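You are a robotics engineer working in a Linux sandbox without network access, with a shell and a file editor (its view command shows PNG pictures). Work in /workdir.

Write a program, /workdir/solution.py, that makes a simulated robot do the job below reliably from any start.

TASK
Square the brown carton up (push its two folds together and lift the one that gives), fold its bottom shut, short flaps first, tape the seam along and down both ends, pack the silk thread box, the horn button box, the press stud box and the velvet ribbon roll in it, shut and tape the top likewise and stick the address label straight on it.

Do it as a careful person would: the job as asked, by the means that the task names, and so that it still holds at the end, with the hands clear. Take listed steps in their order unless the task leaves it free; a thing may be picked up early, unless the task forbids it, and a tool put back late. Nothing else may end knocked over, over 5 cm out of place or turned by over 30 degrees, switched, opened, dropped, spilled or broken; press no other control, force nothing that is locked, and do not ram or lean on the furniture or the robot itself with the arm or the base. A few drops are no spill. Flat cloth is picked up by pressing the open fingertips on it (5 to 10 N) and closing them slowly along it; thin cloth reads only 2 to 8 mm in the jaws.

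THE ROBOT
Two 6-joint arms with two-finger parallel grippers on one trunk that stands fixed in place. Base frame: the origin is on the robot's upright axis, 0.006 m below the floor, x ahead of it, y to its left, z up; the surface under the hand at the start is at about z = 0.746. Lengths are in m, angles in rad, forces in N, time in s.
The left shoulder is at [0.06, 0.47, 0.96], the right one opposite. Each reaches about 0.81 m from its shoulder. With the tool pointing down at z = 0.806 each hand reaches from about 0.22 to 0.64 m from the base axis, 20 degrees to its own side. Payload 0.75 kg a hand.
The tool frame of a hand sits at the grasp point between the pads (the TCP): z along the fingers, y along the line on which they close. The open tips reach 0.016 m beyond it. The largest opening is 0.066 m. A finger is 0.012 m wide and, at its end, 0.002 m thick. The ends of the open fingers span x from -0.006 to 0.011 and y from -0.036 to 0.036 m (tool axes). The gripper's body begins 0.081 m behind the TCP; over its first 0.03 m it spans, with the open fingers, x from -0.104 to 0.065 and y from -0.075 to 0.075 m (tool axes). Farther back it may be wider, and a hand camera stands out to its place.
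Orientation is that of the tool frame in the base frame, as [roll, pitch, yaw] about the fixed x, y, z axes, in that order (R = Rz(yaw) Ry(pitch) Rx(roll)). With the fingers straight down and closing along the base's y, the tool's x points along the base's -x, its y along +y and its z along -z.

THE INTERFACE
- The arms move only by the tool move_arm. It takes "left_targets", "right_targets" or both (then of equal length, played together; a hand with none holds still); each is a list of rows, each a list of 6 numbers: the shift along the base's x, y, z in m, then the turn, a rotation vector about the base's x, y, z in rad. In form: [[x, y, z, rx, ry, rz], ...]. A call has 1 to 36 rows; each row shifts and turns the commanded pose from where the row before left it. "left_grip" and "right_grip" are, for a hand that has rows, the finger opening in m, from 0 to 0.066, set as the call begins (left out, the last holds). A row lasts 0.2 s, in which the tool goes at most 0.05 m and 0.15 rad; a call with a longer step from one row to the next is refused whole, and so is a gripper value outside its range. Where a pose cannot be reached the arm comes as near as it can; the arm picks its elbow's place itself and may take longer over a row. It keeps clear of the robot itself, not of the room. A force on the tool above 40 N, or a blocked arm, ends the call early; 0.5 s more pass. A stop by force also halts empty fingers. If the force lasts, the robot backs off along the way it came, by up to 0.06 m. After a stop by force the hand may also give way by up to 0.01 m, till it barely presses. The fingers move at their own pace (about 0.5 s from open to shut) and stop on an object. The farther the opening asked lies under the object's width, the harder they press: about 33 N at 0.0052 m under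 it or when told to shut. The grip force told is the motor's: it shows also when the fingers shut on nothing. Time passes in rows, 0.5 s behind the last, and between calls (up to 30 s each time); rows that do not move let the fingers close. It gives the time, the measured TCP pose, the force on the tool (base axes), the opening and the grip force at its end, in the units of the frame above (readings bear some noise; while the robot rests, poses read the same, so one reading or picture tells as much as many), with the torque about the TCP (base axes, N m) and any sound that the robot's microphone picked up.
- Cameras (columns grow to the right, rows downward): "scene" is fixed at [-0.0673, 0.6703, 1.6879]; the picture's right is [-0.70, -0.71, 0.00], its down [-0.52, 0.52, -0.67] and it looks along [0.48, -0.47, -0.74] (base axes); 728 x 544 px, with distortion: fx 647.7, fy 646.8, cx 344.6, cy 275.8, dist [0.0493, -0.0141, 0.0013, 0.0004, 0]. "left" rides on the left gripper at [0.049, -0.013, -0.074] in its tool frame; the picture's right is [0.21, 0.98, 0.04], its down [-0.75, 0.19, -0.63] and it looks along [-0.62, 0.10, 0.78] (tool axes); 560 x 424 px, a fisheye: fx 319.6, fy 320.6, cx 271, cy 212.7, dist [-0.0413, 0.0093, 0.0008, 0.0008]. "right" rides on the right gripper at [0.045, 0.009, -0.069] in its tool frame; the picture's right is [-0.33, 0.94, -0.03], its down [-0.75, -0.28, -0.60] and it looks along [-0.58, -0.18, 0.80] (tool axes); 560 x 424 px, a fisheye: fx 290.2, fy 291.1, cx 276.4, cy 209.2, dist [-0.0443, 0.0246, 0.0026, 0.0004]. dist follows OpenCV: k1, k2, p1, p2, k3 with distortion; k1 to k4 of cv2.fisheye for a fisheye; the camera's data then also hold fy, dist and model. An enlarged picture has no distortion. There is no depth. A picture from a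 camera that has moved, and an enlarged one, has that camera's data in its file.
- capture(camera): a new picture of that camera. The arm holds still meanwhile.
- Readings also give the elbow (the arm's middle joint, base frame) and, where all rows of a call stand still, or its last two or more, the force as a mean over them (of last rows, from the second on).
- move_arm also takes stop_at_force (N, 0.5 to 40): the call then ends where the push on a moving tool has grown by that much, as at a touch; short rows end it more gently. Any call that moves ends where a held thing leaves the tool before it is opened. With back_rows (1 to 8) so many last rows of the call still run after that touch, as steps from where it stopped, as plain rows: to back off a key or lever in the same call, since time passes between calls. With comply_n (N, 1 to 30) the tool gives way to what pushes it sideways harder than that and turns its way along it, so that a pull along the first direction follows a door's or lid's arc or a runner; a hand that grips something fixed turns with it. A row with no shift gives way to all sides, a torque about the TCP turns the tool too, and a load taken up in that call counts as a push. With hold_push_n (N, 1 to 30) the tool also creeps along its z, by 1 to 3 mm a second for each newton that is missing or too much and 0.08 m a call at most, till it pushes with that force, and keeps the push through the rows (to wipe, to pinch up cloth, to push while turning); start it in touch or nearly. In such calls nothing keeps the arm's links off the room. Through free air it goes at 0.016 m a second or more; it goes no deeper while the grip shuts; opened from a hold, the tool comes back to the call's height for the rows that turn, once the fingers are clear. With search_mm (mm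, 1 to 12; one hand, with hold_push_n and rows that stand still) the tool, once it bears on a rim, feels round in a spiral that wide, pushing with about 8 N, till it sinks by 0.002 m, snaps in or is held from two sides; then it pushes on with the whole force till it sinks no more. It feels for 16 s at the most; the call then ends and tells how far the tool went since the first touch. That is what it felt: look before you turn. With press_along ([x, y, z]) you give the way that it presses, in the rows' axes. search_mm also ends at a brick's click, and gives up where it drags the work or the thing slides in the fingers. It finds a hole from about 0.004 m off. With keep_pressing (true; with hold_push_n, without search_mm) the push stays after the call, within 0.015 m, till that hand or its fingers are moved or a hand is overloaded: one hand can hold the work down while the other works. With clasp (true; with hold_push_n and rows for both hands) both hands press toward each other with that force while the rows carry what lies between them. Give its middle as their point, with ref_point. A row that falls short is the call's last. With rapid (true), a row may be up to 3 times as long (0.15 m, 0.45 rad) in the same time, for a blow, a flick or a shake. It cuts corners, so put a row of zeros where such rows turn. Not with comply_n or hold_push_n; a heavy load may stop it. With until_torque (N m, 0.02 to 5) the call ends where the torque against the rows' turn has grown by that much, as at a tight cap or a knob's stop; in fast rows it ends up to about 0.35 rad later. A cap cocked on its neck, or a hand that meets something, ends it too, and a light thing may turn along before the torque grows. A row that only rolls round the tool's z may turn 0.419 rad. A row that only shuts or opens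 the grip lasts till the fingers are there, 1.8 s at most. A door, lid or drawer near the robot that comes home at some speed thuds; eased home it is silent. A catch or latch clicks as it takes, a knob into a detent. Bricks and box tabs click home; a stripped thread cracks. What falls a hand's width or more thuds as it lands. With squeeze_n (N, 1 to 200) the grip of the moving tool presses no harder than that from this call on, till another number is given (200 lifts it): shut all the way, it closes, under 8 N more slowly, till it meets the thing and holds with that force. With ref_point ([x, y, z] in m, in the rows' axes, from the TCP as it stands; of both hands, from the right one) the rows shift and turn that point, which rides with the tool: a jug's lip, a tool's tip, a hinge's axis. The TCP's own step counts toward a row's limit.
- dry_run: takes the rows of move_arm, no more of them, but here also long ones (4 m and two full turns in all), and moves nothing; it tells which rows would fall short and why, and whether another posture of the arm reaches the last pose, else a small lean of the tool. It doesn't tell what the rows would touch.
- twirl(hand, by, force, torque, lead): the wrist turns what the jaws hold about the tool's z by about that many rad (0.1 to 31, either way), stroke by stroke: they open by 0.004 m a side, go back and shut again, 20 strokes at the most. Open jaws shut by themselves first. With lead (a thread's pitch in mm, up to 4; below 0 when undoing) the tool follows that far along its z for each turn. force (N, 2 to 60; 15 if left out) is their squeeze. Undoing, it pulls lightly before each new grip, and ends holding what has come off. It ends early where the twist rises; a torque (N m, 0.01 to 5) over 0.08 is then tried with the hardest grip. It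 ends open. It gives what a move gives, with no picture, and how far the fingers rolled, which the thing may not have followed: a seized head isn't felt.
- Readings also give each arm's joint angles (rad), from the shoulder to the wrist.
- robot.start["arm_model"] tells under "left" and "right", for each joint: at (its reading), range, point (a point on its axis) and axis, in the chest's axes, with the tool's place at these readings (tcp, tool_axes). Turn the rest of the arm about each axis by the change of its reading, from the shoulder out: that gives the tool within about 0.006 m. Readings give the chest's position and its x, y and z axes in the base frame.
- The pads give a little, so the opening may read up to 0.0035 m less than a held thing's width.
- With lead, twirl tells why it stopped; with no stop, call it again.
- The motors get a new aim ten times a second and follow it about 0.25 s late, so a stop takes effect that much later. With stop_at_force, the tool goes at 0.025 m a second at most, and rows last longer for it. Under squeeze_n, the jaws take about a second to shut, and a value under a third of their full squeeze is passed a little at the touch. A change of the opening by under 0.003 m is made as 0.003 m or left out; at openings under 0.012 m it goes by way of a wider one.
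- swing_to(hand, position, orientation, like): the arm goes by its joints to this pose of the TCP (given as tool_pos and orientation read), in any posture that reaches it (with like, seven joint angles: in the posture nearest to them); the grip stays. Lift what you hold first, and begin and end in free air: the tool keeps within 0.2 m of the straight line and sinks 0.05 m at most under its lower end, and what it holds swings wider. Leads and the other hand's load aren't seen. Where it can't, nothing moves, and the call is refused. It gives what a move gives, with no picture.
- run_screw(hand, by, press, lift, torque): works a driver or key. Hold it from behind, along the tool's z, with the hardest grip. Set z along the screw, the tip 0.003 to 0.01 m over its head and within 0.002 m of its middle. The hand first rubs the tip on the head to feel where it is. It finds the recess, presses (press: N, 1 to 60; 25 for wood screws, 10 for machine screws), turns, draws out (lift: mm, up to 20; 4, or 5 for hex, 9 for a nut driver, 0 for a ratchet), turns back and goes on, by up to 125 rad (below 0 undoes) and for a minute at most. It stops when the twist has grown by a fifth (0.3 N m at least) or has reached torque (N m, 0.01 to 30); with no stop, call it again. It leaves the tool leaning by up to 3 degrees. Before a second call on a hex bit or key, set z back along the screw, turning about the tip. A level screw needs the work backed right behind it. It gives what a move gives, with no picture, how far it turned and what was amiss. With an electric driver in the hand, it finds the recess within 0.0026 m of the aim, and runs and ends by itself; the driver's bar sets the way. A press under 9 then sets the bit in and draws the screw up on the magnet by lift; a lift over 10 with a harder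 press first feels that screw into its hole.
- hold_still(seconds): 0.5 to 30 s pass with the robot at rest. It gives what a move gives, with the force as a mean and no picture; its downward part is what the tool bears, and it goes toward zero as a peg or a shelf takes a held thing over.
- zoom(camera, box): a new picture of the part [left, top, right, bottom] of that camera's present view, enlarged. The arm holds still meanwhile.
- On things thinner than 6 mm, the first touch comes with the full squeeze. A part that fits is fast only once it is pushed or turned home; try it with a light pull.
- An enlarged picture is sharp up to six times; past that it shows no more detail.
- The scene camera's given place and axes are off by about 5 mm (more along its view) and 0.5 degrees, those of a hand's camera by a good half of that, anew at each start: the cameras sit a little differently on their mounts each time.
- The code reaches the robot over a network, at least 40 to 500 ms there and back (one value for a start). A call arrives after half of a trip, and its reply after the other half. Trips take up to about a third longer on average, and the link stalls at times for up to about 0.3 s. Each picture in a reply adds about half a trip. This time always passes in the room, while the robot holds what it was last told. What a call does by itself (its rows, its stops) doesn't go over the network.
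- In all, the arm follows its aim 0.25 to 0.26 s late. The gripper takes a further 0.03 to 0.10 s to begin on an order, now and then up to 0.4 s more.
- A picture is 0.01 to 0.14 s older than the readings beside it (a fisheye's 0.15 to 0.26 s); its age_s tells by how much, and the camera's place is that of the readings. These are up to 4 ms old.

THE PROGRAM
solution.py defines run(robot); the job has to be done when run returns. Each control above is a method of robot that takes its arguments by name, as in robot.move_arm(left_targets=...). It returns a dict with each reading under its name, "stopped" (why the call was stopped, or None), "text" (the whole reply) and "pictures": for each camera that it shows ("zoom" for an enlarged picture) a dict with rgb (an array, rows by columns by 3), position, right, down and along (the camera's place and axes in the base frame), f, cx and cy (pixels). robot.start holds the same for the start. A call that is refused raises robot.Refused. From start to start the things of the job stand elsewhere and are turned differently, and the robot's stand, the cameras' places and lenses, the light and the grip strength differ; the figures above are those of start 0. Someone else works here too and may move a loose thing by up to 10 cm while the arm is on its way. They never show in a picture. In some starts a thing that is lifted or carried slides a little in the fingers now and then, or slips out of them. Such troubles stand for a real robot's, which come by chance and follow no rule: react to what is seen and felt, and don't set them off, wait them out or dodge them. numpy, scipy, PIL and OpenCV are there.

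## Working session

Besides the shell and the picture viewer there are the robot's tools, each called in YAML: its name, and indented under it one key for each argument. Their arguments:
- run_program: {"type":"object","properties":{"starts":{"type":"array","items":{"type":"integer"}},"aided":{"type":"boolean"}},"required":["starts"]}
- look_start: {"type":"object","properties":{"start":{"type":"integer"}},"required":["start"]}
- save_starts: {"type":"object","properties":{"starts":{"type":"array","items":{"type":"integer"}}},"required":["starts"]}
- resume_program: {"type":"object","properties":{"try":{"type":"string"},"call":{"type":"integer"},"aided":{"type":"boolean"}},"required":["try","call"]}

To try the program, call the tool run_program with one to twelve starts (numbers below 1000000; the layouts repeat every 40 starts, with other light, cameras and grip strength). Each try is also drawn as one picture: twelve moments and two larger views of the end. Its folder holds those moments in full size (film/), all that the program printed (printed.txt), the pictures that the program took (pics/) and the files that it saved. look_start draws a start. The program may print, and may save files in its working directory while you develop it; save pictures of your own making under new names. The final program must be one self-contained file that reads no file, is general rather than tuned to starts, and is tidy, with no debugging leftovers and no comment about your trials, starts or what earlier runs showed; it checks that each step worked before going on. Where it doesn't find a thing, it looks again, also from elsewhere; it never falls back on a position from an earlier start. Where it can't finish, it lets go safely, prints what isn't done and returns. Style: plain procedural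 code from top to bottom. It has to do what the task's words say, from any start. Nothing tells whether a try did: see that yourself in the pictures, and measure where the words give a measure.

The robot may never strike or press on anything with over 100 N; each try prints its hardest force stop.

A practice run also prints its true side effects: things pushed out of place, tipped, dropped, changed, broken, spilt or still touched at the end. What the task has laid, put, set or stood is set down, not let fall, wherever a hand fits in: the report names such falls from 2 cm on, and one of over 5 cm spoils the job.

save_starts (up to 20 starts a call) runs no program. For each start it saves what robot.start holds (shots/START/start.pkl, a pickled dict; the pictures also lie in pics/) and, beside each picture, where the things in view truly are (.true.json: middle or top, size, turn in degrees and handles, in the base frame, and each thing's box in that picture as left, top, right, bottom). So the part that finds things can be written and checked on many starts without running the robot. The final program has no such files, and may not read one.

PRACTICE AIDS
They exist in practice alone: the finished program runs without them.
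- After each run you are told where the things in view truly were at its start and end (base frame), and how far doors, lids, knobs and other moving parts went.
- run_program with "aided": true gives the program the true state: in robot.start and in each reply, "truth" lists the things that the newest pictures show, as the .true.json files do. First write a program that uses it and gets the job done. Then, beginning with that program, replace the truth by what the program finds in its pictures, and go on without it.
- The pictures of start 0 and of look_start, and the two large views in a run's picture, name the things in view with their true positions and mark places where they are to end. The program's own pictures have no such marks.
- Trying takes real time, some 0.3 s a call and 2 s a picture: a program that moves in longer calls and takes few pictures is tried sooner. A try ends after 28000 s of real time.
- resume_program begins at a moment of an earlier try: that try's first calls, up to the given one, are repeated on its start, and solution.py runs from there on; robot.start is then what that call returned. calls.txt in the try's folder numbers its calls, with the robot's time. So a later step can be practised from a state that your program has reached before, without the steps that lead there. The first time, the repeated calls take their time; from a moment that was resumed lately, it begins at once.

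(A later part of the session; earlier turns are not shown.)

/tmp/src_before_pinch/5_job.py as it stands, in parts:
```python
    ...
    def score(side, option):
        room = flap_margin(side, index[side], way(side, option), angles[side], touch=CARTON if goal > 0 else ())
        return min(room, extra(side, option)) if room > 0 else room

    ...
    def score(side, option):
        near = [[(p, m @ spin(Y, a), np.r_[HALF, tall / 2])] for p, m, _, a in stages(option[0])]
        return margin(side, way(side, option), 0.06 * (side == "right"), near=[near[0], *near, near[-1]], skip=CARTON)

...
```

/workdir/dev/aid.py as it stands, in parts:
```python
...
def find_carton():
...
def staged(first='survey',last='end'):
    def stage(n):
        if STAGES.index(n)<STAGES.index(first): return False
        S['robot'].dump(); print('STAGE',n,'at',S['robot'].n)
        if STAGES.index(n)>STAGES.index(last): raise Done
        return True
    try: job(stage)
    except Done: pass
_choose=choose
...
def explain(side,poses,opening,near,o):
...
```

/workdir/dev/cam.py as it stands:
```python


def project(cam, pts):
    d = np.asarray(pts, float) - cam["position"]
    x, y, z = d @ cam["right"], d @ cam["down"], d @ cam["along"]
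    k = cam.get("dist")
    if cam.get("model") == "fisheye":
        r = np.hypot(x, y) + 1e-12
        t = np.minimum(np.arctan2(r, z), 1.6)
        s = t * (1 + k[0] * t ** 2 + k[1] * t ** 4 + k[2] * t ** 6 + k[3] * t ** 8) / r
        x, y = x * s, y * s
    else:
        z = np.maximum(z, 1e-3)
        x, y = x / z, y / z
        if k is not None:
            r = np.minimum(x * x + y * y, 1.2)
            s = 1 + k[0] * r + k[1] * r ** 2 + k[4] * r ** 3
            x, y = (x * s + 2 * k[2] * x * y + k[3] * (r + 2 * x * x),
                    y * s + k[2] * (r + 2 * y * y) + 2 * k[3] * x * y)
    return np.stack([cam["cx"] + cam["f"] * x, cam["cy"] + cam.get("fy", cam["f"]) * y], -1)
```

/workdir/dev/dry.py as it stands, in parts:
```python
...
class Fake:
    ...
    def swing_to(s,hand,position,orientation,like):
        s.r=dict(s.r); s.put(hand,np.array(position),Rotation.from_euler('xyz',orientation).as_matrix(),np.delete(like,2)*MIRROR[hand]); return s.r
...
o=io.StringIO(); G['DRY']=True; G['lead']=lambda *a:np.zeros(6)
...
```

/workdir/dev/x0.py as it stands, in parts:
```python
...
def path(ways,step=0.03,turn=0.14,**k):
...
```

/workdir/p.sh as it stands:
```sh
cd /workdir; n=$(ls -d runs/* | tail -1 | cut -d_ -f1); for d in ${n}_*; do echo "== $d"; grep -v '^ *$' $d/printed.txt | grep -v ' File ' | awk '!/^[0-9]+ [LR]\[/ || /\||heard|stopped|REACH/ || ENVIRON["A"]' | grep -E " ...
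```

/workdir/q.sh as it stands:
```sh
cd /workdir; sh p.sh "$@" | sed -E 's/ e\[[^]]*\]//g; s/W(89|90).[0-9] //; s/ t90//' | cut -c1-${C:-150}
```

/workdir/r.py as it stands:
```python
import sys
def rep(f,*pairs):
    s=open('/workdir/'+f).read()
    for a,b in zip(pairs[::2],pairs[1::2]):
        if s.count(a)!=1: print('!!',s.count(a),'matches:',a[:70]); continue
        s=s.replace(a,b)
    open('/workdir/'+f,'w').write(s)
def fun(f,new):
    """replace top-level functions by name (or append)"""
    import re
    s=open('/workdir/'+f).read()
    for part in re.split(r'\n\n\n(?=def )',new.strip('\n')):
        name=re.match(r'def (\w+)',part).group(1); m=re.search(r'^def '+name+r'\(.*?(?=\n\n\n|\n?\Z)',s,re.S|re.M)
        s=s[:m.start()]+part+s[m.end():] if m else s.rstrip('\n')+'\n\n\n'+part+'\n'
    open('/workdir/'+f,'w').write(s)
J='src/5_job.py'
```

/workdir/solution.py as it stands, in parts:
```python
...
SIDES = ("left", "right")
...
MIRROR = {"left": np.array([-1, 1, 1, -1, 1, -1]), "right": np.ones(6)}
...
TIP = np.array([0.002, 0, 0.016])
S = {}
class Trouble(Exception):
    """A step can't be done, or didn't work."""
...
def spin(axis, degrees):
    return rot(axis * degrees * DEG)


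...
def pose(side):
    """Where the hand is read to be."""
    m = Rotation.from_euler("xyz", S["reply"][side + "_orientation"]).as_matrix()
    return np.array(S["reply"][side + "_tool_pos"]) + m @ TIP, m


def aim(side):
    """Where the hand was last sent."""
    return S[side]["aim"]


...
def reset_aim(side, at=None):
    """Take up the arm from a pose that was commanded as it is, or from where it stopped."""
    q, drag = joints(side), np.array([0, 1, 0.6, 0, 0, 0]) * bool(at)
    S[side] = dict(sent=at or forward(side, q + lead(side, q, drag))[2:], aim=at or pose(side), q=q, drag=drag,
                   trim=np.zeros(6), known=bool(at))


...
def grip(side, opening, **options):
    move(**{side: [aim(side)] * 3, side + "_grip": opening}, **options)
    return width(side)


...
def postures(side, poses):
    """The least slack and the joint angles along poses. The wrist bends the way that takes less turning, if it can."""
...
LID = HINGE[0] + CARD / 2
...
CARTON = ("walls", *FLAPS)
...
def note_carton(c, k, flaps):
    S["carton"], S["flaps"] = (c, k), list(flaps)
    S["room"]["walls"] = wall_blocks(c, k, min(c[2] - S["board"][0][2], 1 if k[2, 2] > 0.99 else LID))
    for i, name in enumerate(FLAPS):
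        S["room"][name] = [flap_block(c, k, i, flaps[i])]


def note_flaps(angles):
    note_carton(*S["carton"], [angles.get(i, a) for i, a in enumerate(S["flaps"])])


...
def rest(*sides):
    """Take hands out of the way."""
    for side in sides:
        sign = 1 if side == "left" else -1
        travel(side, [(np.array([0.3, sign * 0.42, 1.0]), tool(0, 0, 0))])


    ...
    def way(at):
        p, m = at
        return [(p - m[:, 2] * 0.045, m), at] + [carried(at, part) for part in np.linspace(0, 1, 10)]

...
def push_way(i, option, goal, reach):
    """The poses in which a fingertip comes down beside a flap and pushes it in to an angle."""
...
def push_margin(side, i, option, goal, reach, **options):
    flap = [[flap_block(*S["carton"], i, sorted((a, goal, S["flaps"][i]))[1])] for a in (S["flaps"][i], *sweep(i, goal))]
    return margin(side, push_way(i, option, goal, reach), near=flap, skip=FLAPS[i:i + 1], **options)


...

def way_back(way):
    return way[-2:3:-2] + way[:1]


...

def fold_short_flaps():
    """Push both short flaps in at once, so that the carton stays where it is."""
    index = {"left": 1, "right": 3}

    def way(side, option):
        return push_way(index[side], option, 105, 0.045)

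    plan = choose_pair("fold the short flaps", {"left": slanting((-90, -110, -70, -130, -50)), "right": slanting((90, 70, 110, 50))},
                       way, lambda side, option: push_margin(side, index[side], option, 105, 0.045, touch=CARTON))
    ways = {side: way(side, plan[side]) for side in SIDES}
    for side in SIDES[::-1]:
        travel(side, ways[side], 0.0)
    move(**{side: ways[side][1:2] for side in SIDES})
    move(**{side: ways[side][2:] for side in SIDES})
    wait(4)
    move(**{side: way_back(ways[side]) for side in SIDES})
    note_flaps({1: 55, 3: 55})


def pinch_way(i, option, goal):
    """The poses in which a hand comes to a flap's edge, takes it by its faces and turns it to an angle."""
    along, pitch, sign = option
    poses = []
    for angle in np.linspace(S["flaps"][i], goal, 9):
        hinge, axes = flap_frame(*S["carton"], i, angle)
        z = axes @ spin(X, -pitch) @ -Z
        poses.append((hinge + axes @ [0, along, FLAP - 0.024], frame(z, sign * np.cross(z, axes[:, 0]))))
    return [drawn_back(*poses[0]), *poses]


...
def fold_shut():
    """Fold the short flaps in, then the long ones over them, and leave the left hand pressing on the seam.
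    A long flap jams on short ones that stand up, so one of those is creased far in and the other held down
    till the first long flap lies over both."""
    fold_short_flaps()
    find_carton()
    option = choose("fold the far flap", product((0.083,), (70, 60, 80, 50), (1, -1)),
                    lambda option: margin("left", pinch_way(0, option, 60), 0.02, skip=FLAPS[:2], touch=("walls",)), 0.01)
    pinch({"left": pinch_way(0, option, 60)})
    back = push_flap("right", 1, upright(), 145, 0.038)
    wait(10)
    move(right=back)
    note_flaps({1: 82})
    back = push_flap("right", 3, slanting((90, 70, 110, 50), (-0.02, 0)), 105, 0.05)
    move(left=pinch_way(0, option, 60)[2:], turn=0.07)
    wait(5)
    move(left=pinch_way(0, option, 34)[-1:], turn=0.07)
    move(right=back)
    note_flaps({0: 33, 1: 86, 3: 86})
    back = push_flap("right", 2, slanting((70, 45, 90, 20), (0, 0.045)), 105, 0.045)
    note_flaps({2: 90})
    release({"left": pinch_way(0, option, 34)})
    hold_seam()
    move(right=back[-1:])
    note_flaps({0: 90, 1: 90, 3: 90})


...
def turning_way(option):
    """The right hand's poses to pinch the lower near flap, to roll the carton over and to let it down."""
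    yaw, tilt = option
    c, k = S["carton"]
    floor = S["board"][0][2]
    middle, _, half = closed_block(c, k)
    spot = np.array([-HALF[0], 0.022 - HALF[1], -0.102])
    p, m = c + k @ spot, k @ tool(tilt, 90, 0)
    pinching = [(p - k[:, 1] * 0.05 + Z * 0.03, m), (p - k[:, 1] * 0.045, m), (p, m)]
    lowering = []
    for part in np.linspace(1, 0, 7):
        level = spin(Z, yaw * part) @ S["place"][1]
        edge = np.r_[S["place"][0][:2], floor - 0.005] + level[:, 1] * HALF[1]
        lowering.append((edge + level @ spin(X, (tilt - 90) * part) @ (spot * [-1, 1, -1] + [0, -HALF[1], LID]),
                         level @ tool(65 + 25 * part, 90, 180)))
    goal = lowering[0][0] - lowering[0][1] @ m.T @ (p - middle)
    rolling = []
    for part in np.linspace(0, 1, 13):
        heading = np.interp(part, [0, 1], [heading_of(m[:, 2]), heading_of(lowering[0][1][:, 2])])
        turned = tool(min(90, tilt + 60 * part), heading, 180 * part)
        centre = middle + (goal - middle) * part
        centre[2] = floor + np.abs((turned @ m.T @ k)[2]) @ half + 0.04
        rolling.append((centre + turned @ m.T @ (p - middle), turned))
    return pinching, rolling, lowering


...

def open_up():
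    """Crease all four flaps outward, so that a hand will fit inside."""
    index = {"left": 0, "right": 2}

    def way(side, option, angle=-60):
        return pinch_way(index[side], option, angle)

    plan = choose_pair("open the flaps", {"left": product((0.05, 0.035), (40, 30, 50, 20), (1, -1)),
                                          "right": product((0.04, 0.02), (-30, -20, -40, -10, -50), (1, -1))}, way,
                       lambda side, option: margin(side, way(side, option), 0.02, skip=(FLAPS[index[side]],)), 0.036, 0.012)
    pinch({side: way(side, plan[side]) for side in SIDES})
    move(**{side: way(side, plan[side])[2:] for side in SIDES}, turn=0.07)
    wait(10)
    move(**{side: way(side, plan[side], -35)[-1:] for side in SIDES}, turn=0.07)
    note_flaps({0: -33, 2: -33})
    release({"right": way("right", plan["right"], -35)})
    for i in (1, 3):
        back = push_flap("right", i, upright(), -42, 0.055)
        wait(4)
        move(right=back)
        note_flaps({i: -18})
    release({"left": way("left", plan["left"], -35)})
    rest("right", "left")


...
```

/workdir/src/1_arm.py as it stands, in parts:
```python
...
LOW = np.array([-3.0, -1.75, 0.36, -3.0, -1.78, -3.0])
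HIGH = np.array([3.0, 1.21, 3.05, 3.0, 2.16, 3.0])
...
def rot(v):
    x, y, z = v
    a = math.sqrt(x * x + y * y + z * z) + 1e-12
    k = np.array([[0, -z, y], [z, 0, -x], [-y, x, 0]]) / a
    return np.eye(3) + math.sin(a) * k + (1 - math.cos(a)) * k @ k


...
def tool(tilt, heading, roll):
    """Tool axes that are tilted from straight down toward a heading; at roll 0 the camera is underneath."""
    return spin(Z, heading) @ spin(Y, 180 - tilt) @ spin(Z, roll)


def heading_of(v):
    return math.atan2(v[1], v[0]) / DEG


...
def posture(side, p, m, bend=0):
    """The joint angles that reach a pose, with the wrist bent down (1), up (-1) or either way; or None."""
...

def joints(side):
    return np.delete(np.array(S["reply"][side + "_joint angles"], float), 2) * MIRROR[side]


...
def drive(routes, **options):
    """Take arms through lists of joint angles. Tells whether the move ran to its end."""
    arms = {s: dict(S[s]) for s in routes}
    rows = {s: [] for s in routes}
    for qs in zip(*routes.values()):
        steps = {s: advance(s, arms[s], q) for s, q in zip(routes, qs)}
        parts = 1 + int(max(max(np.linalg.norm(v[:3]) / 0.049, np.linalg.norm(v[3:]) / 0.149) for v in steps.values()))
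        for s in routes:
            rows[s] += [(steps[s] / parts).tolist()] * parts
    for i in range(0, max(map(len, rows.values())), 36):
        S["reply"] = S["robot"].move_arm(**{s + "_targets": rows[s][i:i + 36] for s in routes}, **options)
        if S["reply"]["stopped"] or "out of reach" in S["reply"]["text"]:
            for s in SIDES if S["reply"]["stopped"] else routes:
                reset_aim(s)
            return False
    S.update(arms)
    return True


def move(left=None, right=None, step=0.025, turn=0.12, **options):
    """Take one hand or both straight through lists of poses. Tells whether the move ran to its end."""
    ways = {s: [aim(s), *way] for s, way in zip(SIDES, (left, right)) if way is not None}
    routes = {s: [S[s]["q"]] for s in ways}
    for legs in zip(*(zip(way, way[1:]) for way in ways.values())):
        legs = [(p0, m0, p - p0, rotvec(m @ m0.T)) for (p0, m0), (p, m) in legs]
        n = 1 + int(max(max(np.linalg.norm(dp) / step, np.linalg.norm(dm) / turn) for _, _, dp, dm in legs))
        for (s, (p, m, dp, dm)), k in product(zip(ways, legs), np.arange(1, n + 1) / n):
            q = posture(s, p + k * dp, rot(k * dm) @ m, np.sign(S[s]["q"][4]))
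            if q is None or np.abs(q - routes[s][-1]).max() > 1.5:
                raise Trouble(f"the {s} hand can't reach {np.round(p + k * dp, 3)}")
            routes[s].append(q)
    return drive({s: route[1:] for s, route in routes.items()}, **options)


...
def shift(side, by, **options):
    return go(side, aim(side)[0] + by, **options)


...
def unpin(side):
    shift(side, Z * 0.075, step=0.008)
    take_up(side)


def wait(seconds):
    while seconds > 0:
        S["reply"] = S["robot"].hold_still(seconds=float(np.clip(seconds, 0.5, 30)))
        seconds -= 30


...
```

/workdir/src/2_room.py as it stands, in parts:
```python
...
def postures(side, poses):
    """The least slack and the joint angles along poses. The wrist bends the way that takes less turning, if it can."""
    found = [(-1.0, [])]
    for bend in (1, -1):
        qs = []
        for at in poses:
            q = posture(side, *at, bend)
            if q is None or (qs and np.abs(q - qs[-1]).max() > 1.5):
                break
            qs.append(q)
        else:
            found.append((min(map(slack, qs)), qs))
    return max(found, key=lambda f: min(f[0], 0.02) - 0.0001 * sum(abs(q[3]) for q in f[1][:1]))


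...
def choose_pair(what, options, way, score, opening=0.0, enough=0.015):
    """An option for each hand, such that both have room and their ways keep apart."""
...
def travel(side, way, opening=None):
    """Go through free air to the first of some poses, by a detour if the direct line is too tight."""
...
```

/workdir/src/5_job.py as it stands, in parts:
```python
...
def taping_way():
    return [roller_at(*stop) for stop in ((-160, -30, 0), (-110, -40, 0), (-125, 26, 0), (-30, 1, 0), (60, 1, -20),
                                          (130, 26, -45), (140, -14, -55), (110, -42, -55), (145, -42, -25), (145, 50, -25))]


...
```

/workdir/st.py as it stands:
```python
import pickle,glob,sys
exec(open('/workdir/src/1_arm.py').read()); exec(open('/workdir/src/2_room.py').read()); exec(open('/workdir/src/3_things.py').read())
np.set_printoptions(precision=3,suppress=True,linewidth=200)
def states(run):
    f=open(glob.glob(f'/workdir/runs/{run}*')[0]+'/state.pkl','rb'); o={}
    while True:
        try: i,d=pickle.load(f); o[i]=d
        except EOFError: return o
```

```bash
cd /workdir && sh q.sh | tail -n +6
```

```text
 carton off [-0. -3. 0.] 0 4 [-33. 61. -32. 52.] 
 TIGHT push the left flap: 12 (1s)
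292 L[426 -35 892] F[-6 3 8] g2.9 | c[460,-113,795] y-54 BT=-32 FT=-35 LT=61 RT=52 
293 R[368 -83 946] F[6 8 0] | c[460,-113,795] y-54 BT=-32 FT=-34 LT=61 RT=52 
294 R[366 -81 817] F[-3 -4 6] | c[460,-113,795] y-54 BT=-32 FT=-34 LT=136 RT=52 
296 R[368 -81 946] F[1 0 -5] | c[460,-113,795] y-54 BT=-32 FT=-34 LT=82 RT=52 
297 R[432 -233 948] F[-8 -2 -2] | c[461,-113,795] y-54 BT=-32 FT=-34 LT=82 RT=52 
298 R[415 -212 835] F[0 0 5] | c[461,-113,795] y-54 BT=-32 FT=-34 LT=82 RT=94 
299 L[370 -75 878] F[-2 6 7] g2.5 | c[462,-111,795] y-53 BT=-32 FT=60 LT=87 RT=95 
301 L[382 -65 893] F[1 -5 -1] g2.2 | c[461,-110,795] y-54 BT=-32 FT=36 LT=85 RT=95 
302 R[431 -234 947] F[1 0 -4] | c[461,-110,795] y-54 BT=-32 FT=36 LT=85 RT=86 
304 R[274 -191 946] F[6 4 0] | c[462,-110,795] y-54 BT=-32 FT=36 LT=85 RT=86 
305 R[350 -133 848] F[2 3 14] | c[477,-98,796] y-54 BT=90 FT=37 LT=90 RT=90 
306 L[398 -54 892] F[6 -3 -2] g2.5 | c[477,-98,795] y-54 BT=90 FT=37 LT=90 RT=90 
307 L[390 -58 892] F[4 -4 -3] g20.9 | c[477,-98,795] y-54 BT=90 FT=36 LT=90 RT=90 
308 L[341 -25 899] F[3 -8 -5] g20.5 | c[477,-98,795] y-54 BT=90 FT=33 LT=90 RT=90 
312 L[348 -96 853] F[-1 4 10] g65.9 | c[477,-98,795] y-54 BT=90 FT=90 LT=90 RT=90 
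314 R[276 -191 942] F[5 4 -1] | c[477,-101,795] y-54 BT=90 FT=90 LT=90 RT=90 
STAGE tape2 at 314
 carton off [23. 0. 0.] -1 3 [90. 90. 90. 90.] 
 gun slip [-2 0 0] roller [5 -165 -29] off [2 -6 5] H 
333 R[503 -252 979] F[12 0 -5] g21.6 heard: rip 
334 R[502 -247 998] F[4 -1 -8] g22.0 heard: rip 
336 R[460 -184 1037] F[4 0 9] g21.6 heard: rip, rip, rip 
341 L[456 -96 852] F[-4 4 12] | c[477,-100,795] y-54 BT=90 FT=90 LT=90 RT=90 
343 R[327 4 1020] F[1 -8 7] g23.0 heard: rip 
344 R[275 77 946] F[-1 2 -1] g21.6 heard: rip 
347 R[277 65 957] F[-4 18 -7] g22.3 heard: rip 
348 R[281 62 929] F[-4 5 -1] g23.0 heard: rip, snap, rip | c[477,-101,795] y-54 BT=90 FT=90 LT=90 RT=90 
349 R[305 28 962] F[-2 13 -3] g23.0 heard: snap 
STAGE label at 358
 carton off [0. -0. 0.] 0 4 [90. 90. 90. 90.] 
372 L[300 418 1000] F[7 -2 1] g11.9 | c[477,-100,795] y-54 BT=90 FT=90 LT=90 RT=90 
STAGE end at 379
END 379 1091
```

View /workdir/runs/084_start9/film.png

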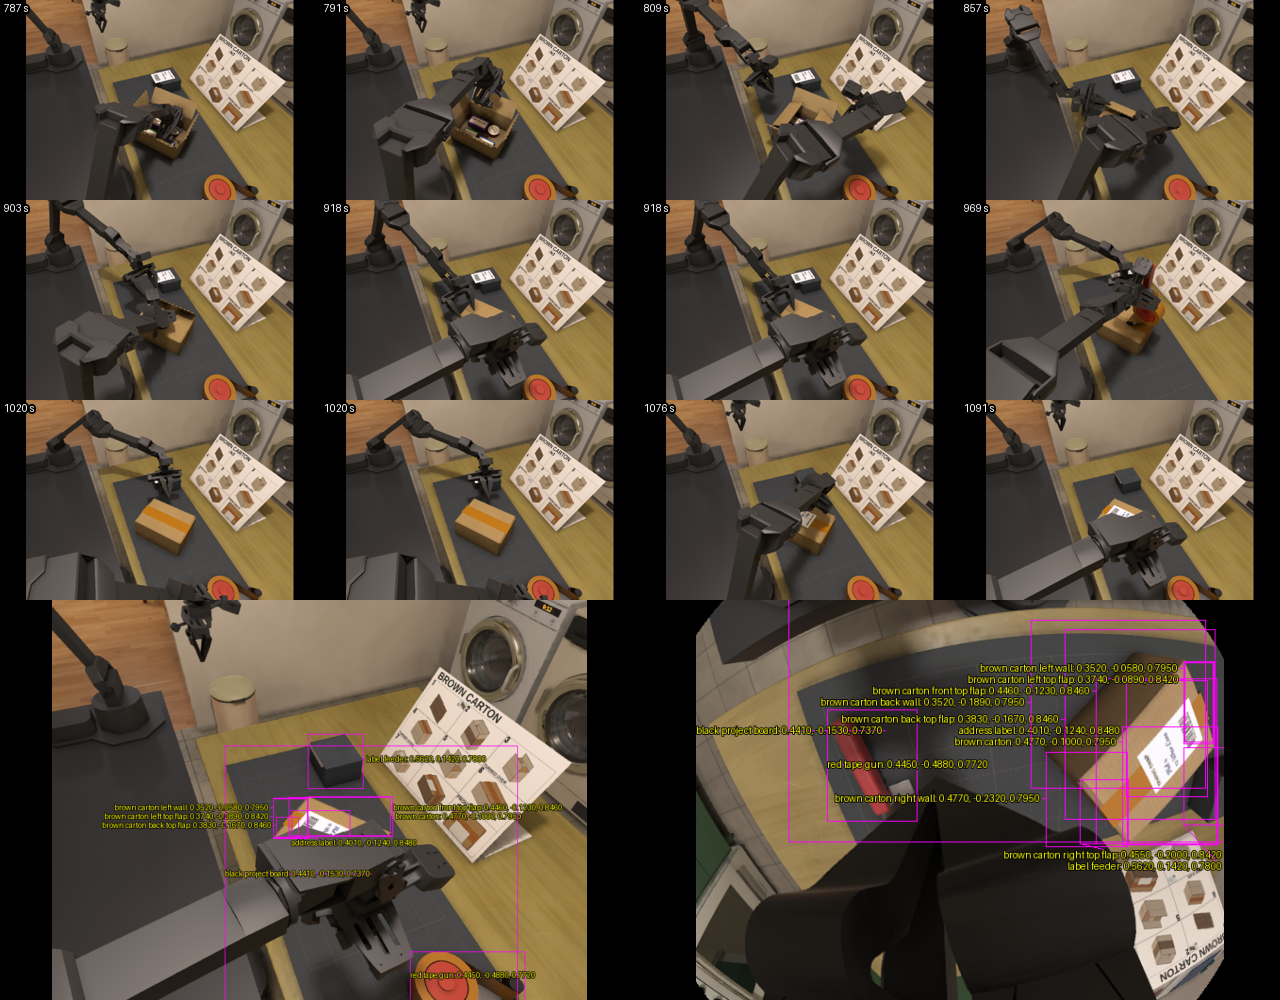

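```bash
cd /workdir && python3 - <<'E'
from r import *
rep(J,'''    note_flaps({2: 90})
''','''    note_carton(S["carton"][0] + (pose("left")[0] - aim("left")[0]) * [1, 1, 0], S["carton"][1], [33, 90, 90, 90])
''','note_flaps({0: 90, 1: 90, 3: 90})','note_flaps({0: 90})')
E
cat > dev/t.py <<'E'
import sys
def main(robot):
    global choose
    staged('survey','survey'); o,B=S['board']; least=[1,'']
    def choose(what,options,score,enough=0.015,least_=0.002,**kw):
        least_=kw.get('least',least_); b=_choose(what,options,score,min(enough,0.008),least_); s=score(b)
        if s<least[0] and 'move the' not in what and 'pack' not in what: least[:]=s,what
        return b
    def jump(side,way,opening=None):
        q=postures(side,way)[1]
        if not q: raise Trouble('way')
        S['reply']=robot.swing_to(hand=side,position=way[0][0]-way[0][1]@TIP,orientation=Rotation.from_matrix(way[0][1]).as_euler('xyz'),like=np.insert(q[0]*MIRROR[side],2,0)); reset_aim(side,way[0])
        if opening is not None: grip(side,opening)
    globals()['travel']=jump
    for x,y in eval(os.environ['XY']):
      for yaw in eval(os.environ['YAW']):
        out=''
        for nm,f,h,fl in (('brace',brace,.126,[0]*4),('f1',fold_shut,.126,[0,30,0,0]),('t1',tape,.126,[90]*4),('turn',turn_over,.126,[90]*4),('open',open_up,LID,[0,0,0,10]),('f2',fold_shut,LID,[-33,-15,-33,-15]),('t2',tape,LID,[90]*4),('lab',stick_label,LID,[90]*4)):
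            S['room']={'board':S['room']['board'],'gun':[],'label':[]}; S['held']={s:[] for s in SIDES}; rest(*SIDES)
            S['place']=np.array([x,y,o[2]+.126]),spin(Z,yaw); note_carton(np.array([x,y,o[2]+h]),spin(Z,yaw),fl); least[:]=1,''
            try:
                f()
                if least[0]<0.006: out+=f' {nm}:{least[0]*1000:.0f}'
            except Exception as e: out+=f" {nm.upper()}({str(e).replace('there is no room to ','').replace('the ','')[:14]})"
        print(x,y,yaw,out,file=sys.stderr)
E
(echo "RESUME=[]; DRY=False"; cat src/*.py dev/cam.py dev/h.py dev/aid.py dev/t.py) > solution.py; cp dev/t.py dev/t_map.py
export YAW='(0,15,30,45,60)'; time (XY='product((.35,.39),(-.1,-.17,-.24,-.3))' python3 dev/dry.py 9 2>/tmp/a >/dev/null & XY='product((.43,.47),(-.1,-.17,-.24,-.3))' python3 dev/dry.py 9 2>/tmp/b >/dev/null; wait); cat /tmp/a /tmp/b
```

```text
0.35 -0.1 0  T1(way) TURN(turn carton ov) OPEN(open flaps) T2(way)
0.35 -0.1 15  T1(way) T2(way)
0.35 -0.1 30  T1(way) f2:4 T2(way)
0.35 -0.1 45  T1(way) turn:3 F2(fold far flap) T2(way)
0.35 -0.1 60  T1(way) TURN(turn carton ov) F2(fold far flap) T2(way)
0.35 -0.17 0  T1(way) TURN(turn carton ov) OPEN(open flaps) T2(way)
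0.35 -0.17 15  T1(way) OPEN(open flaps) T2(way)
0.35 -0.17 30  T1(way) f2:4 T2(way)
0.35 -0.17 45  T1(way) TURN(left hand can') F2(fold far flap) T2(way)
0.35 -0.17 60  T1(way) TURN(turn carton ov) F2(fold far flap) T2(way)
0.35 -0.24 0  T1(way) TURN(turn carton ov) OPEN(open flaps) F2(fold far flap) T2(way)
0.35 -0.24 15  T1(way) TURN(left hand can') OPEN(open flaps) T2(way)
0.35 -0.24 30  T1(way) OPEN(open flaps) f2:3 T2(way)
0.35 -0.24 45  T1(way) TURN(left hand can') open:3 F2(fold far flap) T2(way)
0.35 -0.24 60  T1(way) TURN(turn carton ov) F2(fold far flap) T2(way)
0.35 -0.3 0  f1:4 T1(way) TURN(turn carton ov) OPEN(open flaps) F2(fold far flap) T2(way) lab:4
0.35 -0.3 15  T1(way) TURN(left hand can') OPEN(open flaps) T2(way)
0.35 -0.3 30  T1(way) OPEN(open flaps) f2:4 T2(way)
0.35 -0.3 45  T1(way) turn:3 OPEN(open flaps) F2(fold far flap) T2(way)
0.35 -0.3 60  brace:4 F1(fold far flap) T1(way) TURN(turn carton ov) OPEN(open flaps) F2(fold short fla) T2(way) lab:4
0.39 -0.1 0  brace:3 T1(way) OPEN(open flaps) T2(way)
0.39 -0.1 15  T1(way) OPEN(open flaps) T2(way)
0.39 -0.1 30  T1(way) T2(way)
0.39 -0.1 45  T1(way) TURN(turn carton ov) T2(way)
0.39 -0.1 60  F1(fold short fla) T1(way) TURN(turn carton ov) F2(fold far flap) T2(way)
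0.39 -0.17 0  T1(way) OPEN(open flaps) T2(way)
0.39 -0.17 15  T1(way) OPEN(open flaps) T2(way)
0.39 -0.17 30  T1(way) TURN(left hand can') T2(way)
0.39 -0.17 45  T1(way) TURN(turn carton ov) T2(way)
0.39 -0.17 60  T1(way) TURN(turn carton ov) F2(fold far flap) T2(way)
0.39 -0.24 0  T1(way) TURN(left hand can') OPEN(open flaps) F2(fold far flap) T2(way)
0.39 -0.24 15  T1(way) OPEN(open flaps) T2(way)
0.39 -0.24 30  T1(way) TURN(left hand can') OPEN(open flaps) T2(way)
0.39 -0.24 45  T1(way) open:3 T2(way)
0.39 -0.24 60  f1:3 T1(way) TURN(turn carton ov) open:3 F2(fold far flap) T2(way)
0.39 -0.3 0  F1(fold far flap) T1(way) TURN(left hand can') OPEN(open flaps) F2(fold far flap) T2(way) LAB(stick label on)
0.39 -0.3 15  f1:5 T1(way) OPEN(open flaps) F2(fold far flap) T2(way) lab:4
0.39 -0.3 30  T1(way) TURN(left hand can') OPEN(open flaps) f2:5 T2(way) lab:4
0.39 -0.3 45  T1(way) TURN(left hand can') OPEN(open flaps) F2(fold far flap) T2(way) lab:2
0.39 -0.3 60  F1(fold far flap) T1(way) TURN(turn carton ov) OPEN(open flaps) F2(fold short fla) T2(way) LAB(stick label on)
0.43 -0.1 0  BRACE(crease left fl) T1(way) OPEN(open flaps) T2(way)
0.43 -0.1 15  brace:5 T1(way) OPEN(open flaps) T2(way)
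0.43 -0.1 30  T1(way) TURN(turn carton ov) T2(way)
0.43 -0.1 45  T1(way) TURN(turn carton ov) T2(way)
0.43 -0.1 60  F1(fold short fla) T1(way) TURN(turn carton ov) T2(way)
0.43 -0.17 0  T1(way) OPEN(open flaps) F2(fold far flap) T2(way)
0.43 -0.17 15  T1(way) TURN(left hand can') OPEN(open flaps) T2(way)
0.43 -0.17 30  T1(way) open:3 T2(way)
0.43 -0.17 45  T1(way) TURN(turn carton ov) T2(way)
0.43 -0.17 60  F1(fold short fla) T1(way) TURN(turn carton ov) T2(way)
0.43 -0.24 0  F1(fold far flap) T1(way) OPEN(open flaps) F2(fold far flap) T2(way)
0.43 -0.24 15  T1(way) TURN(left hand can') OPEN(open flaps) T2(way)
0.43 -0.24 30  T1(way) OPEN(open flaps) T2(way)
0.43 -0.24 45  T1(way) TURN(turn carton ov) OPEN(open flaps) T2(way)
0.43 -0.24 60  F1(fold short fla) T1(way) TURN(turn carton ov) OPEN(open flaps) F2(fold far flap) T2(way)
0.43 -0.3 0  F1(fold far flap) T1(way) OPEN(open flaps) F2(fold short fla) T2(way) LAB(stick label on)
0.43 -0.3 15  F1(hold carton do) T1(way) TURN(left hand can') OPEN(open flaps) F2(fold short fla) T2(way) LAB(stick label on)
0.43 -0.3 30  F1(hold carton do) T1(way) OPEN(open flaps) F2(fold short fla) T2(way) LAB(stick label on)
0.43 -0.3 45  F1(fold short fla) T1(way) TURN(turn carton ov) OPEN(open flaps) F2(fold short fla) T2(way) LAB(stick label on)
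0.43 -0.3 60  F1(fold short fla) T1(way) TURN(turn carton ov) OPEN(open flaps) F2(fold short fla) T2(way) LAB(stick label on)
0.47 -0.1 0  BRACE(crease left fl) T1(way) OPEN(open flaps) F2(fold far flap) T2(way)
0.47 -0.1 15  BRACE(crease left fl) T1(way) OPEN(open flaps) T2(way)
0.47 -0.1 30  f1:2 T1(way) TURN(turn carton ov) open:6 T2(way)
0.47 -0.1 45  F1(fold short fla) T1(way) TURN(turn carton ov) T2(way)
0.47 -0.1 60  F1(fold short fla) T1(way) TURN(turn carton ov) F2(fold short fla) T2(way) LAB(right hand can)
0.47 -0.17 0  T1(way) TURN(left hand can') OPEN(open flaps) F2(fold far flap) T2(way)
0.47 -0.17 15  T1(way) OPEN(open flaps) T2(way)
0.47 -0.17 30  T1(way) TURN(turn carton ov) OPEN(open flaps) T2(way)
0.47 -0.17 45  F1(fold short fla) T1(way) TURN(turn carton ov) T2(way)
0.47 -0.17 60  BRACE(right hand can) F1(fold short fla) T1(way) TURN(turn carton ov) F2(fold short fla) T2(way)
0.47 -0.24 0  F1(fold far flap) T1(way) OPEN(open flaps) F2(fold far flap) T2(way)
0.47 -0.24 15  T1(way) OPEN(open flaps) F2(fold far flap) T2(way)
0.47 -0.24 30  T1(way) TURN(turn carton ov) OPEN(open flaps) T2(way)
0.47 -0.24 45  f1:2 T1(way) TURN(turn carton ov) OPEN(open flaps) T2(way)
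0.47 -0.24 60  F1(fold short fla) T1(way) TURN(turn carton ov) OPEN(open flaps) F2(fold far flap) T2(way)
0.47 -0.3 0  F1(fold short fla) T1(way) OPEN(open flaps) F2(fold short fla) T2(way) LAB(stick label on)
0.47 -0.3 15  F1(fold short fla) T1(way) TURN(left hand can') OPEN(open flaps) F2(fold short fla) T2(way) LAB(stick label on)
0.47 -0.3 30  F1(fold short fla) T1(way) TURN(turn carton ov) OPEN(open flaps) F2(fold short fla) T2(way) LAB(stick label on)
0.47 -0.3 45  F1(fold short fla) T1(way) TURN(turn carton ov) OPEN(open flaps) F2(fold short fla) T2(way) LAB(stick label on)
0.47 -0.3 60  F1(fold short fla) T1(way) TURN(turn carton ov) OPEN(open flaps) F2(fold short fla) T2(way) LAB(stick label on)
real	2m18.708s
user	4m0.252s
sys	0m0.489s
```

```bash
cd /workdir && python3 - <<'E'
from r import *
rep('dev/t_map.py',"least_=kw.get('least',least_); b=_choose(","least_=kw.get('least',least_); b=(full if os.environ.get('W') else _choose)(","    staged('survey'","    full=choose; staged('survey'",
"            S['room']={'board'","            if os.environ.get('ONLY') and nm not in os.environ['ONLY'].split(): continue\n            S['room']={'board'",
"if not q: raise Trouble('way')","if not q: print('WHY',explain(side,way,0,None,dict(skip=S['room']))[1]); raise Trouble('way')")
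rep('src/1_arm.py','''    shift(side, Z * 0.075, step=0.008)
''','''    shift(side, Z * 0.03, step=0.008)
    shift(side, Z * 0.02 - aim(side)[1][:, 2] * 0.035, step=0.015)
''')
E
cat > m.sh <<'E'
cd /workdir; (echo "RESUME=[]; DRY=False"; cat src/*.py dev/cam.py dev/h.py dev/aid.py dev/t_map.py) > solution.py
ONLY="$1" XY="$2" YAW="$3" V=1 python3 dev/dry.py 9 2>/tmp/a | grep WHY | sed -E 's/ +/ /g' | cut -c1-220 | uniq; cat /tmp/a
E
sh m.sh 't1 t2' '[(.39,-.17)]' '(30,)'; W=1 sh m.sh open '[(.43,-.24)]' '(30,)'; W=1 sh m.sh turn '[(.43,-.17)]' '(45,)';  W=1 sh m.sh f2 '[(.35,-.17)]' '(45,)'
```

```text
WHY r z[ 0.5 0.06 -0.87] (0.6,0.2,2.3) (2.5,0.2,0.4)
0.39 -0.17 30  T1(way) T2(way)
 WHY l z[ 0.38 -0.66 -0.64] q5=-2.97:3 left flap:-2 left flap:-2 left flap:3 left flap:5 q1=1.17:4 q2=0.30:-6 far609 far614 far619
 WHY l z[ 0.38 -0.66 -0.64] (-0.1,0.5,0.2) left flap:0 left flap:0 left flap:0 left flap:2 q2=0.35:-1 far608 far612 far617 far622
 WHY l z[ 0.38 -0.66 -0.64] q5=-2.99:1 q5=-3.04:-4 far606 far609 far612 far616 far619 far624 far628 far633
 WHY r z[ 0.25 -0.43 -0.87] (2.6,-1.4,-1.1) . . . . . . . . robot:11
 WHY r z[ 0.25 -0.43 -0.87] (-0.5,1.4,-1.1) . . . . . . . . robot:11
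 WHY r z[ 0.32 -0.56 -0.77] (2.5,-1.5,-1.0) . . . . . . . . robot:11
0.43 -0.24 30  OPEN(open flaps)
 WHY r z[-0.58 0.58 -0.57] (0.7,1.6,-2.5) . . . . . . . q4=2.04:12 . . . q1=1.12:9
 WHY r z[-0.5 0.5 -0.71] (0.6,1.6,-2.4) . . . . . . . . . . . . . . . . . . . . far608 far642
 WHY r z[-0.5 0.5 -0.71] (0.6,1.6,-2.4) . . . . . . . . . . . . . . . . . . . q1=1.10:11 far617 far642
0.43 -0.17 45  TURN(turn carton ov)
 WHY l z[ 0.29 -0.79 -0.54] (-2.0,0.3,1.5) . q1=0.45:-6 q1=0.46:7 . . . . . robot:-7
 WHY l z[ 0.29 -0.79 -0.54] (-2.0,0.3,-1.6) . q1=0.45:-6 q1=0.46:7 . . . . . robot:-7
 WHY l z[ 0.42 -0.8 -0.42] (0.2,-0.4,-0.8) . . . . . . . robot:6 robot:-14
0.35 -0.17 45  F2(fold far flap)
```

```bash
cd /workdir && cat > /tmp/x.py <<'E'
import sys; sys.path.insert(0,'/workdir')
from st import *
import st
exec(open('/workdir/src/5_job.py').read(),st.__dict__)
from st import *
s=states('084'); S.update(s[335])
st.LOW=LOW-[0,0,0,1,0,1]; st.HIGH=HIGH+[0,0,0,1,0,1]
for h in (0.869,0.795):
 for x,y in ((.39,-.12),(.39,-.27),(.44,-.18)):
  for yaw in (15,25,35,45):
    S['carton']=np.array([x,y,h]),spin(Z,yaw)
    qs=[posture('right',*at,1) for at in taping_way()]
    print(h,x,y,yaw,' '.join('far' if q is None else f'{q[3]:.1f},{q[4]:.2f}' for q in qs), round(max(q[2] for q in qs if q is not None),2))
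E
python3 /tmp/x.py
```

```text
0.869 0.39 -0.12 15 -0.7,0.43 -0.9,0.53 -0.6,0.66 -0.9,0.79 -1.0,1.29 far far far -1.1,1.50 far 2.16
0.869 0.39 -0.12 25 -0.1,0.31 -0.6,0.33 -0.3,0.52 -0.7,0.60 -1.0,1.12 far far -1.3,1.58 -1.1,1.29 -1.0,1.46 2.08
0.869 0.39 -0.12 35 0.5,0.37 0.2,0.28 0.2,0.51 -0.4,0.45 -1.0,0.93 -1.2,1.41 -1.3,1.48 -1.3,1.40 -1.1,1.11 -1.0,1.26 2.01
0.869 0.39 -0.12 45 0.8,0.52 0.7,0.40 0.5,0.61 0.2,0.42 -1.0,0.75 -1.2,1.24 -1.3,1.32 -1.4,1.26 -1.2,0.94 -1.0,1.08 1.91
0.869 0.39 -0.27 15 0.6,0.44 0.2,0.32 0.2,0.56 -0.5,0.54 -1.1,1.10 -1.2,1.54 -1.3,1.60 -1.3,1.54 -1.1,1.25 -1.1,1.39 2.32
0.869 0.39 -0.27 25 0.9,0.57 0.8,0.43 0.6,0.64 -0.0,0.45 -1.1,0.94 -1.2,1.42 -1.3,1.49 -1.3,1.43 -1.2,1.12 -1.1,1.26 2.24
0.869 0.39 -0.27 35 1.0,0.71 1.0,0.59 0.8,0.77 0.5,0.51 -1.0,0.77 -1.3,1.31 -1.3,1.39 -1.4,1.33 -1.2,1.00 -1.0,1.13 2.13
0.869 0.39 -0.27 45 1.0,0.85 1.0,0.75 0.9,0.90 0.8,0.67 -0.8,0.58 -1.3,1.21 -1.4,1.31 -1.5,1.25 -1.2,0.87 -1.0,1.01 2.21
0.869 0.44 -0.18 15 -0.1,0.31 -0.6,0.34 -0.3,0.52 -0.7,0.61 -1.0,1.13 far far -1.3,1.60 -1.1,1.30 -1.0,1.47 2.1
0.869 0.44 -0.18 25 0.5,0.37 0.2,0.28 0.2,0.51 -0.4,0.46 -1.0,0.95 -1.2,1.42 -1.3,1.49 -1.3,1.42 -1.1,1.12 -1.0,1.27 2.03
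0.869 0.44 -0.18 35 0.8,0.51 0.7,0.39 0.5,0.60 0.1,0.42 -1.0,0.76 -1.2,1.26 -1.3,1.34 -1.4,1.27 -1.2,0.96 -1.0,1.10 1.93
0.869 0.44 -0.18 45 0.9,0.68 0.9,0.56 0.7,0.74 0.6,0.51 -0.9,0.57 -1.3,1.10 -1.4,1.20 -1.5,1.15 -1.2,0.79 -1.0,0.93 1.9
0.795 0.39 -0.12 15 -1.4,0.28 -1.4,0.42 -0.9,0.48 -1.1,0.66 -1.1,1.18 far far far -1.1,1.38 -1.0,1.54 2.33
0.795 0.39 -0.12 25 -0.6,0.05 -1.5,0.17 -0.5,0.28 -1.1,0.44 -1.1,1.01 -1.2,1.52 far -1.3,1.53 -1.1,1.19 -1.1,1.32 2.24
0.795 0.39 -0.12 35 1.2,0.20 1.3,0.06 0.4,0.27 -0.8,0.23 -1.2,0.83 -1.2,1.33 -1.3,1.43 -1.3,1.36 -1.2,1.03 -1.1,1.14 2.16
0.795 0.39 -0.12 45 1.2,0.39 1.3,0.27 0.8,0.41 0.4,0.18 -1.3,0.64 -1.3,1.18 -1.4,1.28 -1.4,1.23 -1.3,0.87 -1.1,0.97 2.05
0.795 0.39 -0.27 15 1.3,0.26 1.4,0.06 0.4,0.31 -0.9,0.33 -1.2,1.00 -1.2,1.46 -1.3,1.55 -1.3,1.48 -1.2,1.16 -1.1,1.28 2.49
0.795 0.39 -0.27 25 1.3,0.45 1.5,0.29 0.9,0.44 -0.0,0.17 -1.3,0.84 -1.3,1.35 -1.3,1.44 -1.3,1.38 -1.3,1.04 -1.1,1.15 2.4
0.795 0.39 -0.27 35 1.3,0.60 1.4,0.48 1.0,0.61 0.9,0.31 -1.3,0.65 -1.3,1.24 -1.4,1.35 -1.4,1.29 -1.4,0.92 -1.2,1.02 2.33
0.795 0.39 -0.27 45 1.2,0.75 1.3,0.65 1.1,0.76 1.1,0.51 -1.3,0.44 -1.4,1.15 -1.5,1.27 -1.5,1.23 -1.5,0.80 -1.2,0.89 2.4
0.795 0.44 -0.18 15 -0.8,0.05 -1.5,0.19 -0.5,0.29 -1.1,0.45 -1.1,1.02 -1.2,1.53 far -1.3,1.54 -1.1,1.21 -1.1,1.33 2.25
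0.795 0.44 -0.18 25 1.2,0.19 1.3,0.05 0.3,0.26 -0.8,0.24 -1.2,0.84 -1.2,1.35 -1.3,1.44 -1.3,1.37 -1.2,1.04 -1.1,1.15 2.18
0.795 0.44 -0.18 35 1.2,0.38 1.4,0.26 0.8,0.40 0.3,0.17 -1.3,0.66 -1.3,1.19 -1.4,1.30 -1.4,1.24 -1.3,0.88 -1.1,0.98 2.07
0.795 0.44 -0.18 45 1.2,0.56 1.3,0.45 0.9,0.58 0.9,0.32 -1.3,0.45 -1.4,1.05 -1.5,1.18 -1.6,1.14 -1.4,0.73 -1.1,0.81 2.07
```

```bash
cd /workdir && python3 - <<'E'
from r import *
A='src/1_arm.py'; R='src/2_room.py'
rep(A,'''            q = posture(s, p + k * dp, rot(k * dm) @ m, np.sign(S[s]["q"][4]))
            if q is None or np.abs(q - routes[s][-1]).max() > 1.5:
''','''            q = next_posture(s, p + k * dp, rot(k * dm) @ m, routes[s][-1])
            if q is None:
''','def joints(side)','''def next_posture(side, p, m, last):
    """The joint angles for a pose that the arm comes to from others without a jump, or None."""
    for bend in (np.sign(last[4]), -np.sign(last[4])):
        q = posture(side, p, m, bend)
        if q is not None and (np.abs(q - last).max() < 1.6 or abs(q[4]) + abs(last[4]) < 0.5 and abs(q[3]) < 1.7):
            return q
    return None


def joints(side)''','''    S.update(arms)
    return True
''','''    for s, arm in arms.items():
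        if arm["q"][4] * joints(s)[4] < -0.01:
            arm["q"] = joints(s)
    S.update(arms)
    return True
''')
rep(R,'''            q = posture(side, *at, bend)
            if q is None or (qs and np.abs(q - qs[-1]).max() > 1.5):
''','''            q = next_posture(side, *at, qs[-1]) if qs else posture(side, *at, bend)
            if q is None:
''')
s=open(J).read()
a=s.index('def fold_short_flaps'); b=s.index('def pinch_way')
s=s[:a]+'''def push_pair(left, right, goal):
    """Push two opposite flaps at once, so that the carton stays where it is; each hand has a flap and options."""
    index, options = (dict(zip(SIDES, v)) for v in zip(left, right))

    def way(side, option):
        return push_way(index[side], option, goal, 0.045)

    plan = choose_pair("bend the flaps", options, way,
                       lambda side, option: push_margin(side, index[side], option, goal, 0.045, touch=CARTON if goal > 0 else ()))
    ways = {side: way(side, plan[side]) for side in SIDES}
    for side in SIDES[::-1]:
        travel(side, ways[side], 0.0)
    move(**{side: ways[side][1:2] for side in SIDES})
    move(**{side: ways[side][2:] for side in SIDES})
    wait(6)
    move(**{side: way_back(ways[side]) for side in SIDES})
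    note_flaps({i: 0.53 * goal for i in index.values()})


def bend_short_flaps(goal):
    push_pair((1, slanting((-90, -110, -70, -130, -50))), (3, slanting((90, 70, 110, 50))), goal)


'''+s[b:]
open(J,'w').write(s)
fun(J,'''def open_up():
    """Crease all four flaps outward, so that a hand will fit inside."""
    bend_short_flaps(-55)
    find_carton()
    push_pair((0, slanting((-90, -110, -70, -130), (0, 0.06))), (2, slanting((70, 45, 90, 20), (0, 0.04))), -65)
    rest("right", "left")


def sweep(i, goal):
    return np.linspace(S["flaps"][i] + (-22 if goal > 0 else 30), goal, 9)


def slanting(headings, offset=(0, 0)):
    k = S["carton"][1]
    return [(k[:, :2] @ offset, k @ tool(tilt, heading, roll)) for tilt, heading, roll in
            product((35, 45, 25, 55, 65, 15, 75), headings, (0, 180, 90, -90))]


def way_back(way):
    return way[-2:3:-2] + [(np.r_[way[4][0][:2], way[0][0][2]], way[0][1])]
''')
rep(J,'    fold_short_flaps()\n','    bend_short_flaps(105)\n','tool(65 + 25 * part, 90, 180)','tool(45 + 45 * part, 90, 180)',
'''def way_back(way):
    return way[-2:3:-2] + [(np.r_[way[4][0][:2], way[0][0][2]], way[0][1])]''','''def way_back(way):
    return way[-2:3:-2] + way[:1]''')
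rep('dev/t_map.py',"        out=''\n","        out=''; yaw=round(yaw+heading_of([x-.06,y+.47]))\n",'[-33,-15,-33,-15]','[-33,-28,-33,-28]')
E
cat > mm.sh <<'E'
cd /workdir; (echo "RESUME=[]; DRY=False"; cat src/*.py dev/cam.py dev/h.py dev/aid.py dev/t_map.py) > solution.py
export ONLY="$1" YAW='(-16,-6,4)'; (XY='product((.36,.39),(-.12,-.2,-.28))' python3 dev/dry.py 9 2>/tmp/a >/dev/null & XY='product((.42,.45),(-.12,-.2,-.28))' python3 dev/dry.py 9 2>/tmp/b >/dev/null; wait); cat /tmp/a /tmp/b
E
sh mm.sh
```

```text
0.36 -0.12 33  T1(way) T2(way)
0.36 -0.12 43  T1(way) F2(fold far flap) T2(way)
0.36 -0.12 53  T1(way) TURN(turn carton ov) F2(fold far flap) T2(way)
0.36 -0.2 26  T1(way) T2(way)
0.36 -0.2 36  T1(way) F2(fold far flap) T2(way)
0.36 -0.2 46  T1(way) F2(fold far flap) T2(way)
0.36 -0.28 16  T1(way) OPEN(bend flaps) F2(left hand can') T2(way)
0.36 -0.28 26  T1(way) T2(way)
0.36 -0.28 36  T1(way) F2(fold far flap) T2(way)
0.39 -0.12 31  T1(way) T2(way)
0.39 -0.12 41  T1(way) TURN(right hand can) T2(way)
0.39 -0.12 51  T1(way) TURN(turn carton ov) f2:5 T2(way)
0.39 -0.2 23  T1(way) T2(way)
0.39 -0.2 33  T1(way) T2(way)
0.39 -0.2 43  T1(way) T2(way)
0.39 -0.28 14  T1(way) OPEN(bend flaps) T2(hold carton do)
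0.39 -0.28 24  T1(way) T2(way)
0.39 -0.28 34  T1(way) T2(way)
0.42 -0.12 28  T1(way) T2(way)
0.42 -0.12 38  T1(way) TURN(turn carton ov) T2(way)
0.42 -0.12 48  T1(way) TURN(turn carton ov) T2(way)
0.42 -0.2 21  T1(way) T2(way)
0.42 -0.2 31  T1(way) T2(way)
0.42 -0.2 41  T1(way) TURN(right hand can) T2(way)
0.42 -0.28 12  f1:4 T1(hold carton do) OPEN(bend flaps) F2(fold far flap) T2(hold carton do) LAB(stick label on)
0.42 -0.28 22  T1(way) OPEN(bend flaps) T2(hold carton do) lab:6
0.42 -0.28 32  T1(way) open:4 T2(way)
0.45 -0.12 26  T1(way) TURN(right hand can) T2(way)
0.45 -0.12 36  T1(way) TURN(turn carton ov) T2(way)
0.45 -0.12 46  T1(way) TURN(turn carton ov) T2(way)
0.45 -0.2 19  T1(way) T2(way)
0.45 -0.2 29  T1(way) T2(way)
0.45 -0.2 39  T1(way) TURN(turn carton ov) T2(way)
0.45 -0.28 10  F1(fold far flap) T1(hold carton do) OPEN(bend flaps) F2(bend flaps) T2(hold carton do) LAB(stick label on)
0.45 -0.28 20  F1(hold carton do) T1(hold carton do) OPEN(bend flaps) F2(bend flaps) T2(hold carton do) LAB(stick label on)
0.45 -0.28 30  f1:5 T1(way) OPEN(bend flaps) F2(bend flaps) T2(way) LAB(stick label on)
```

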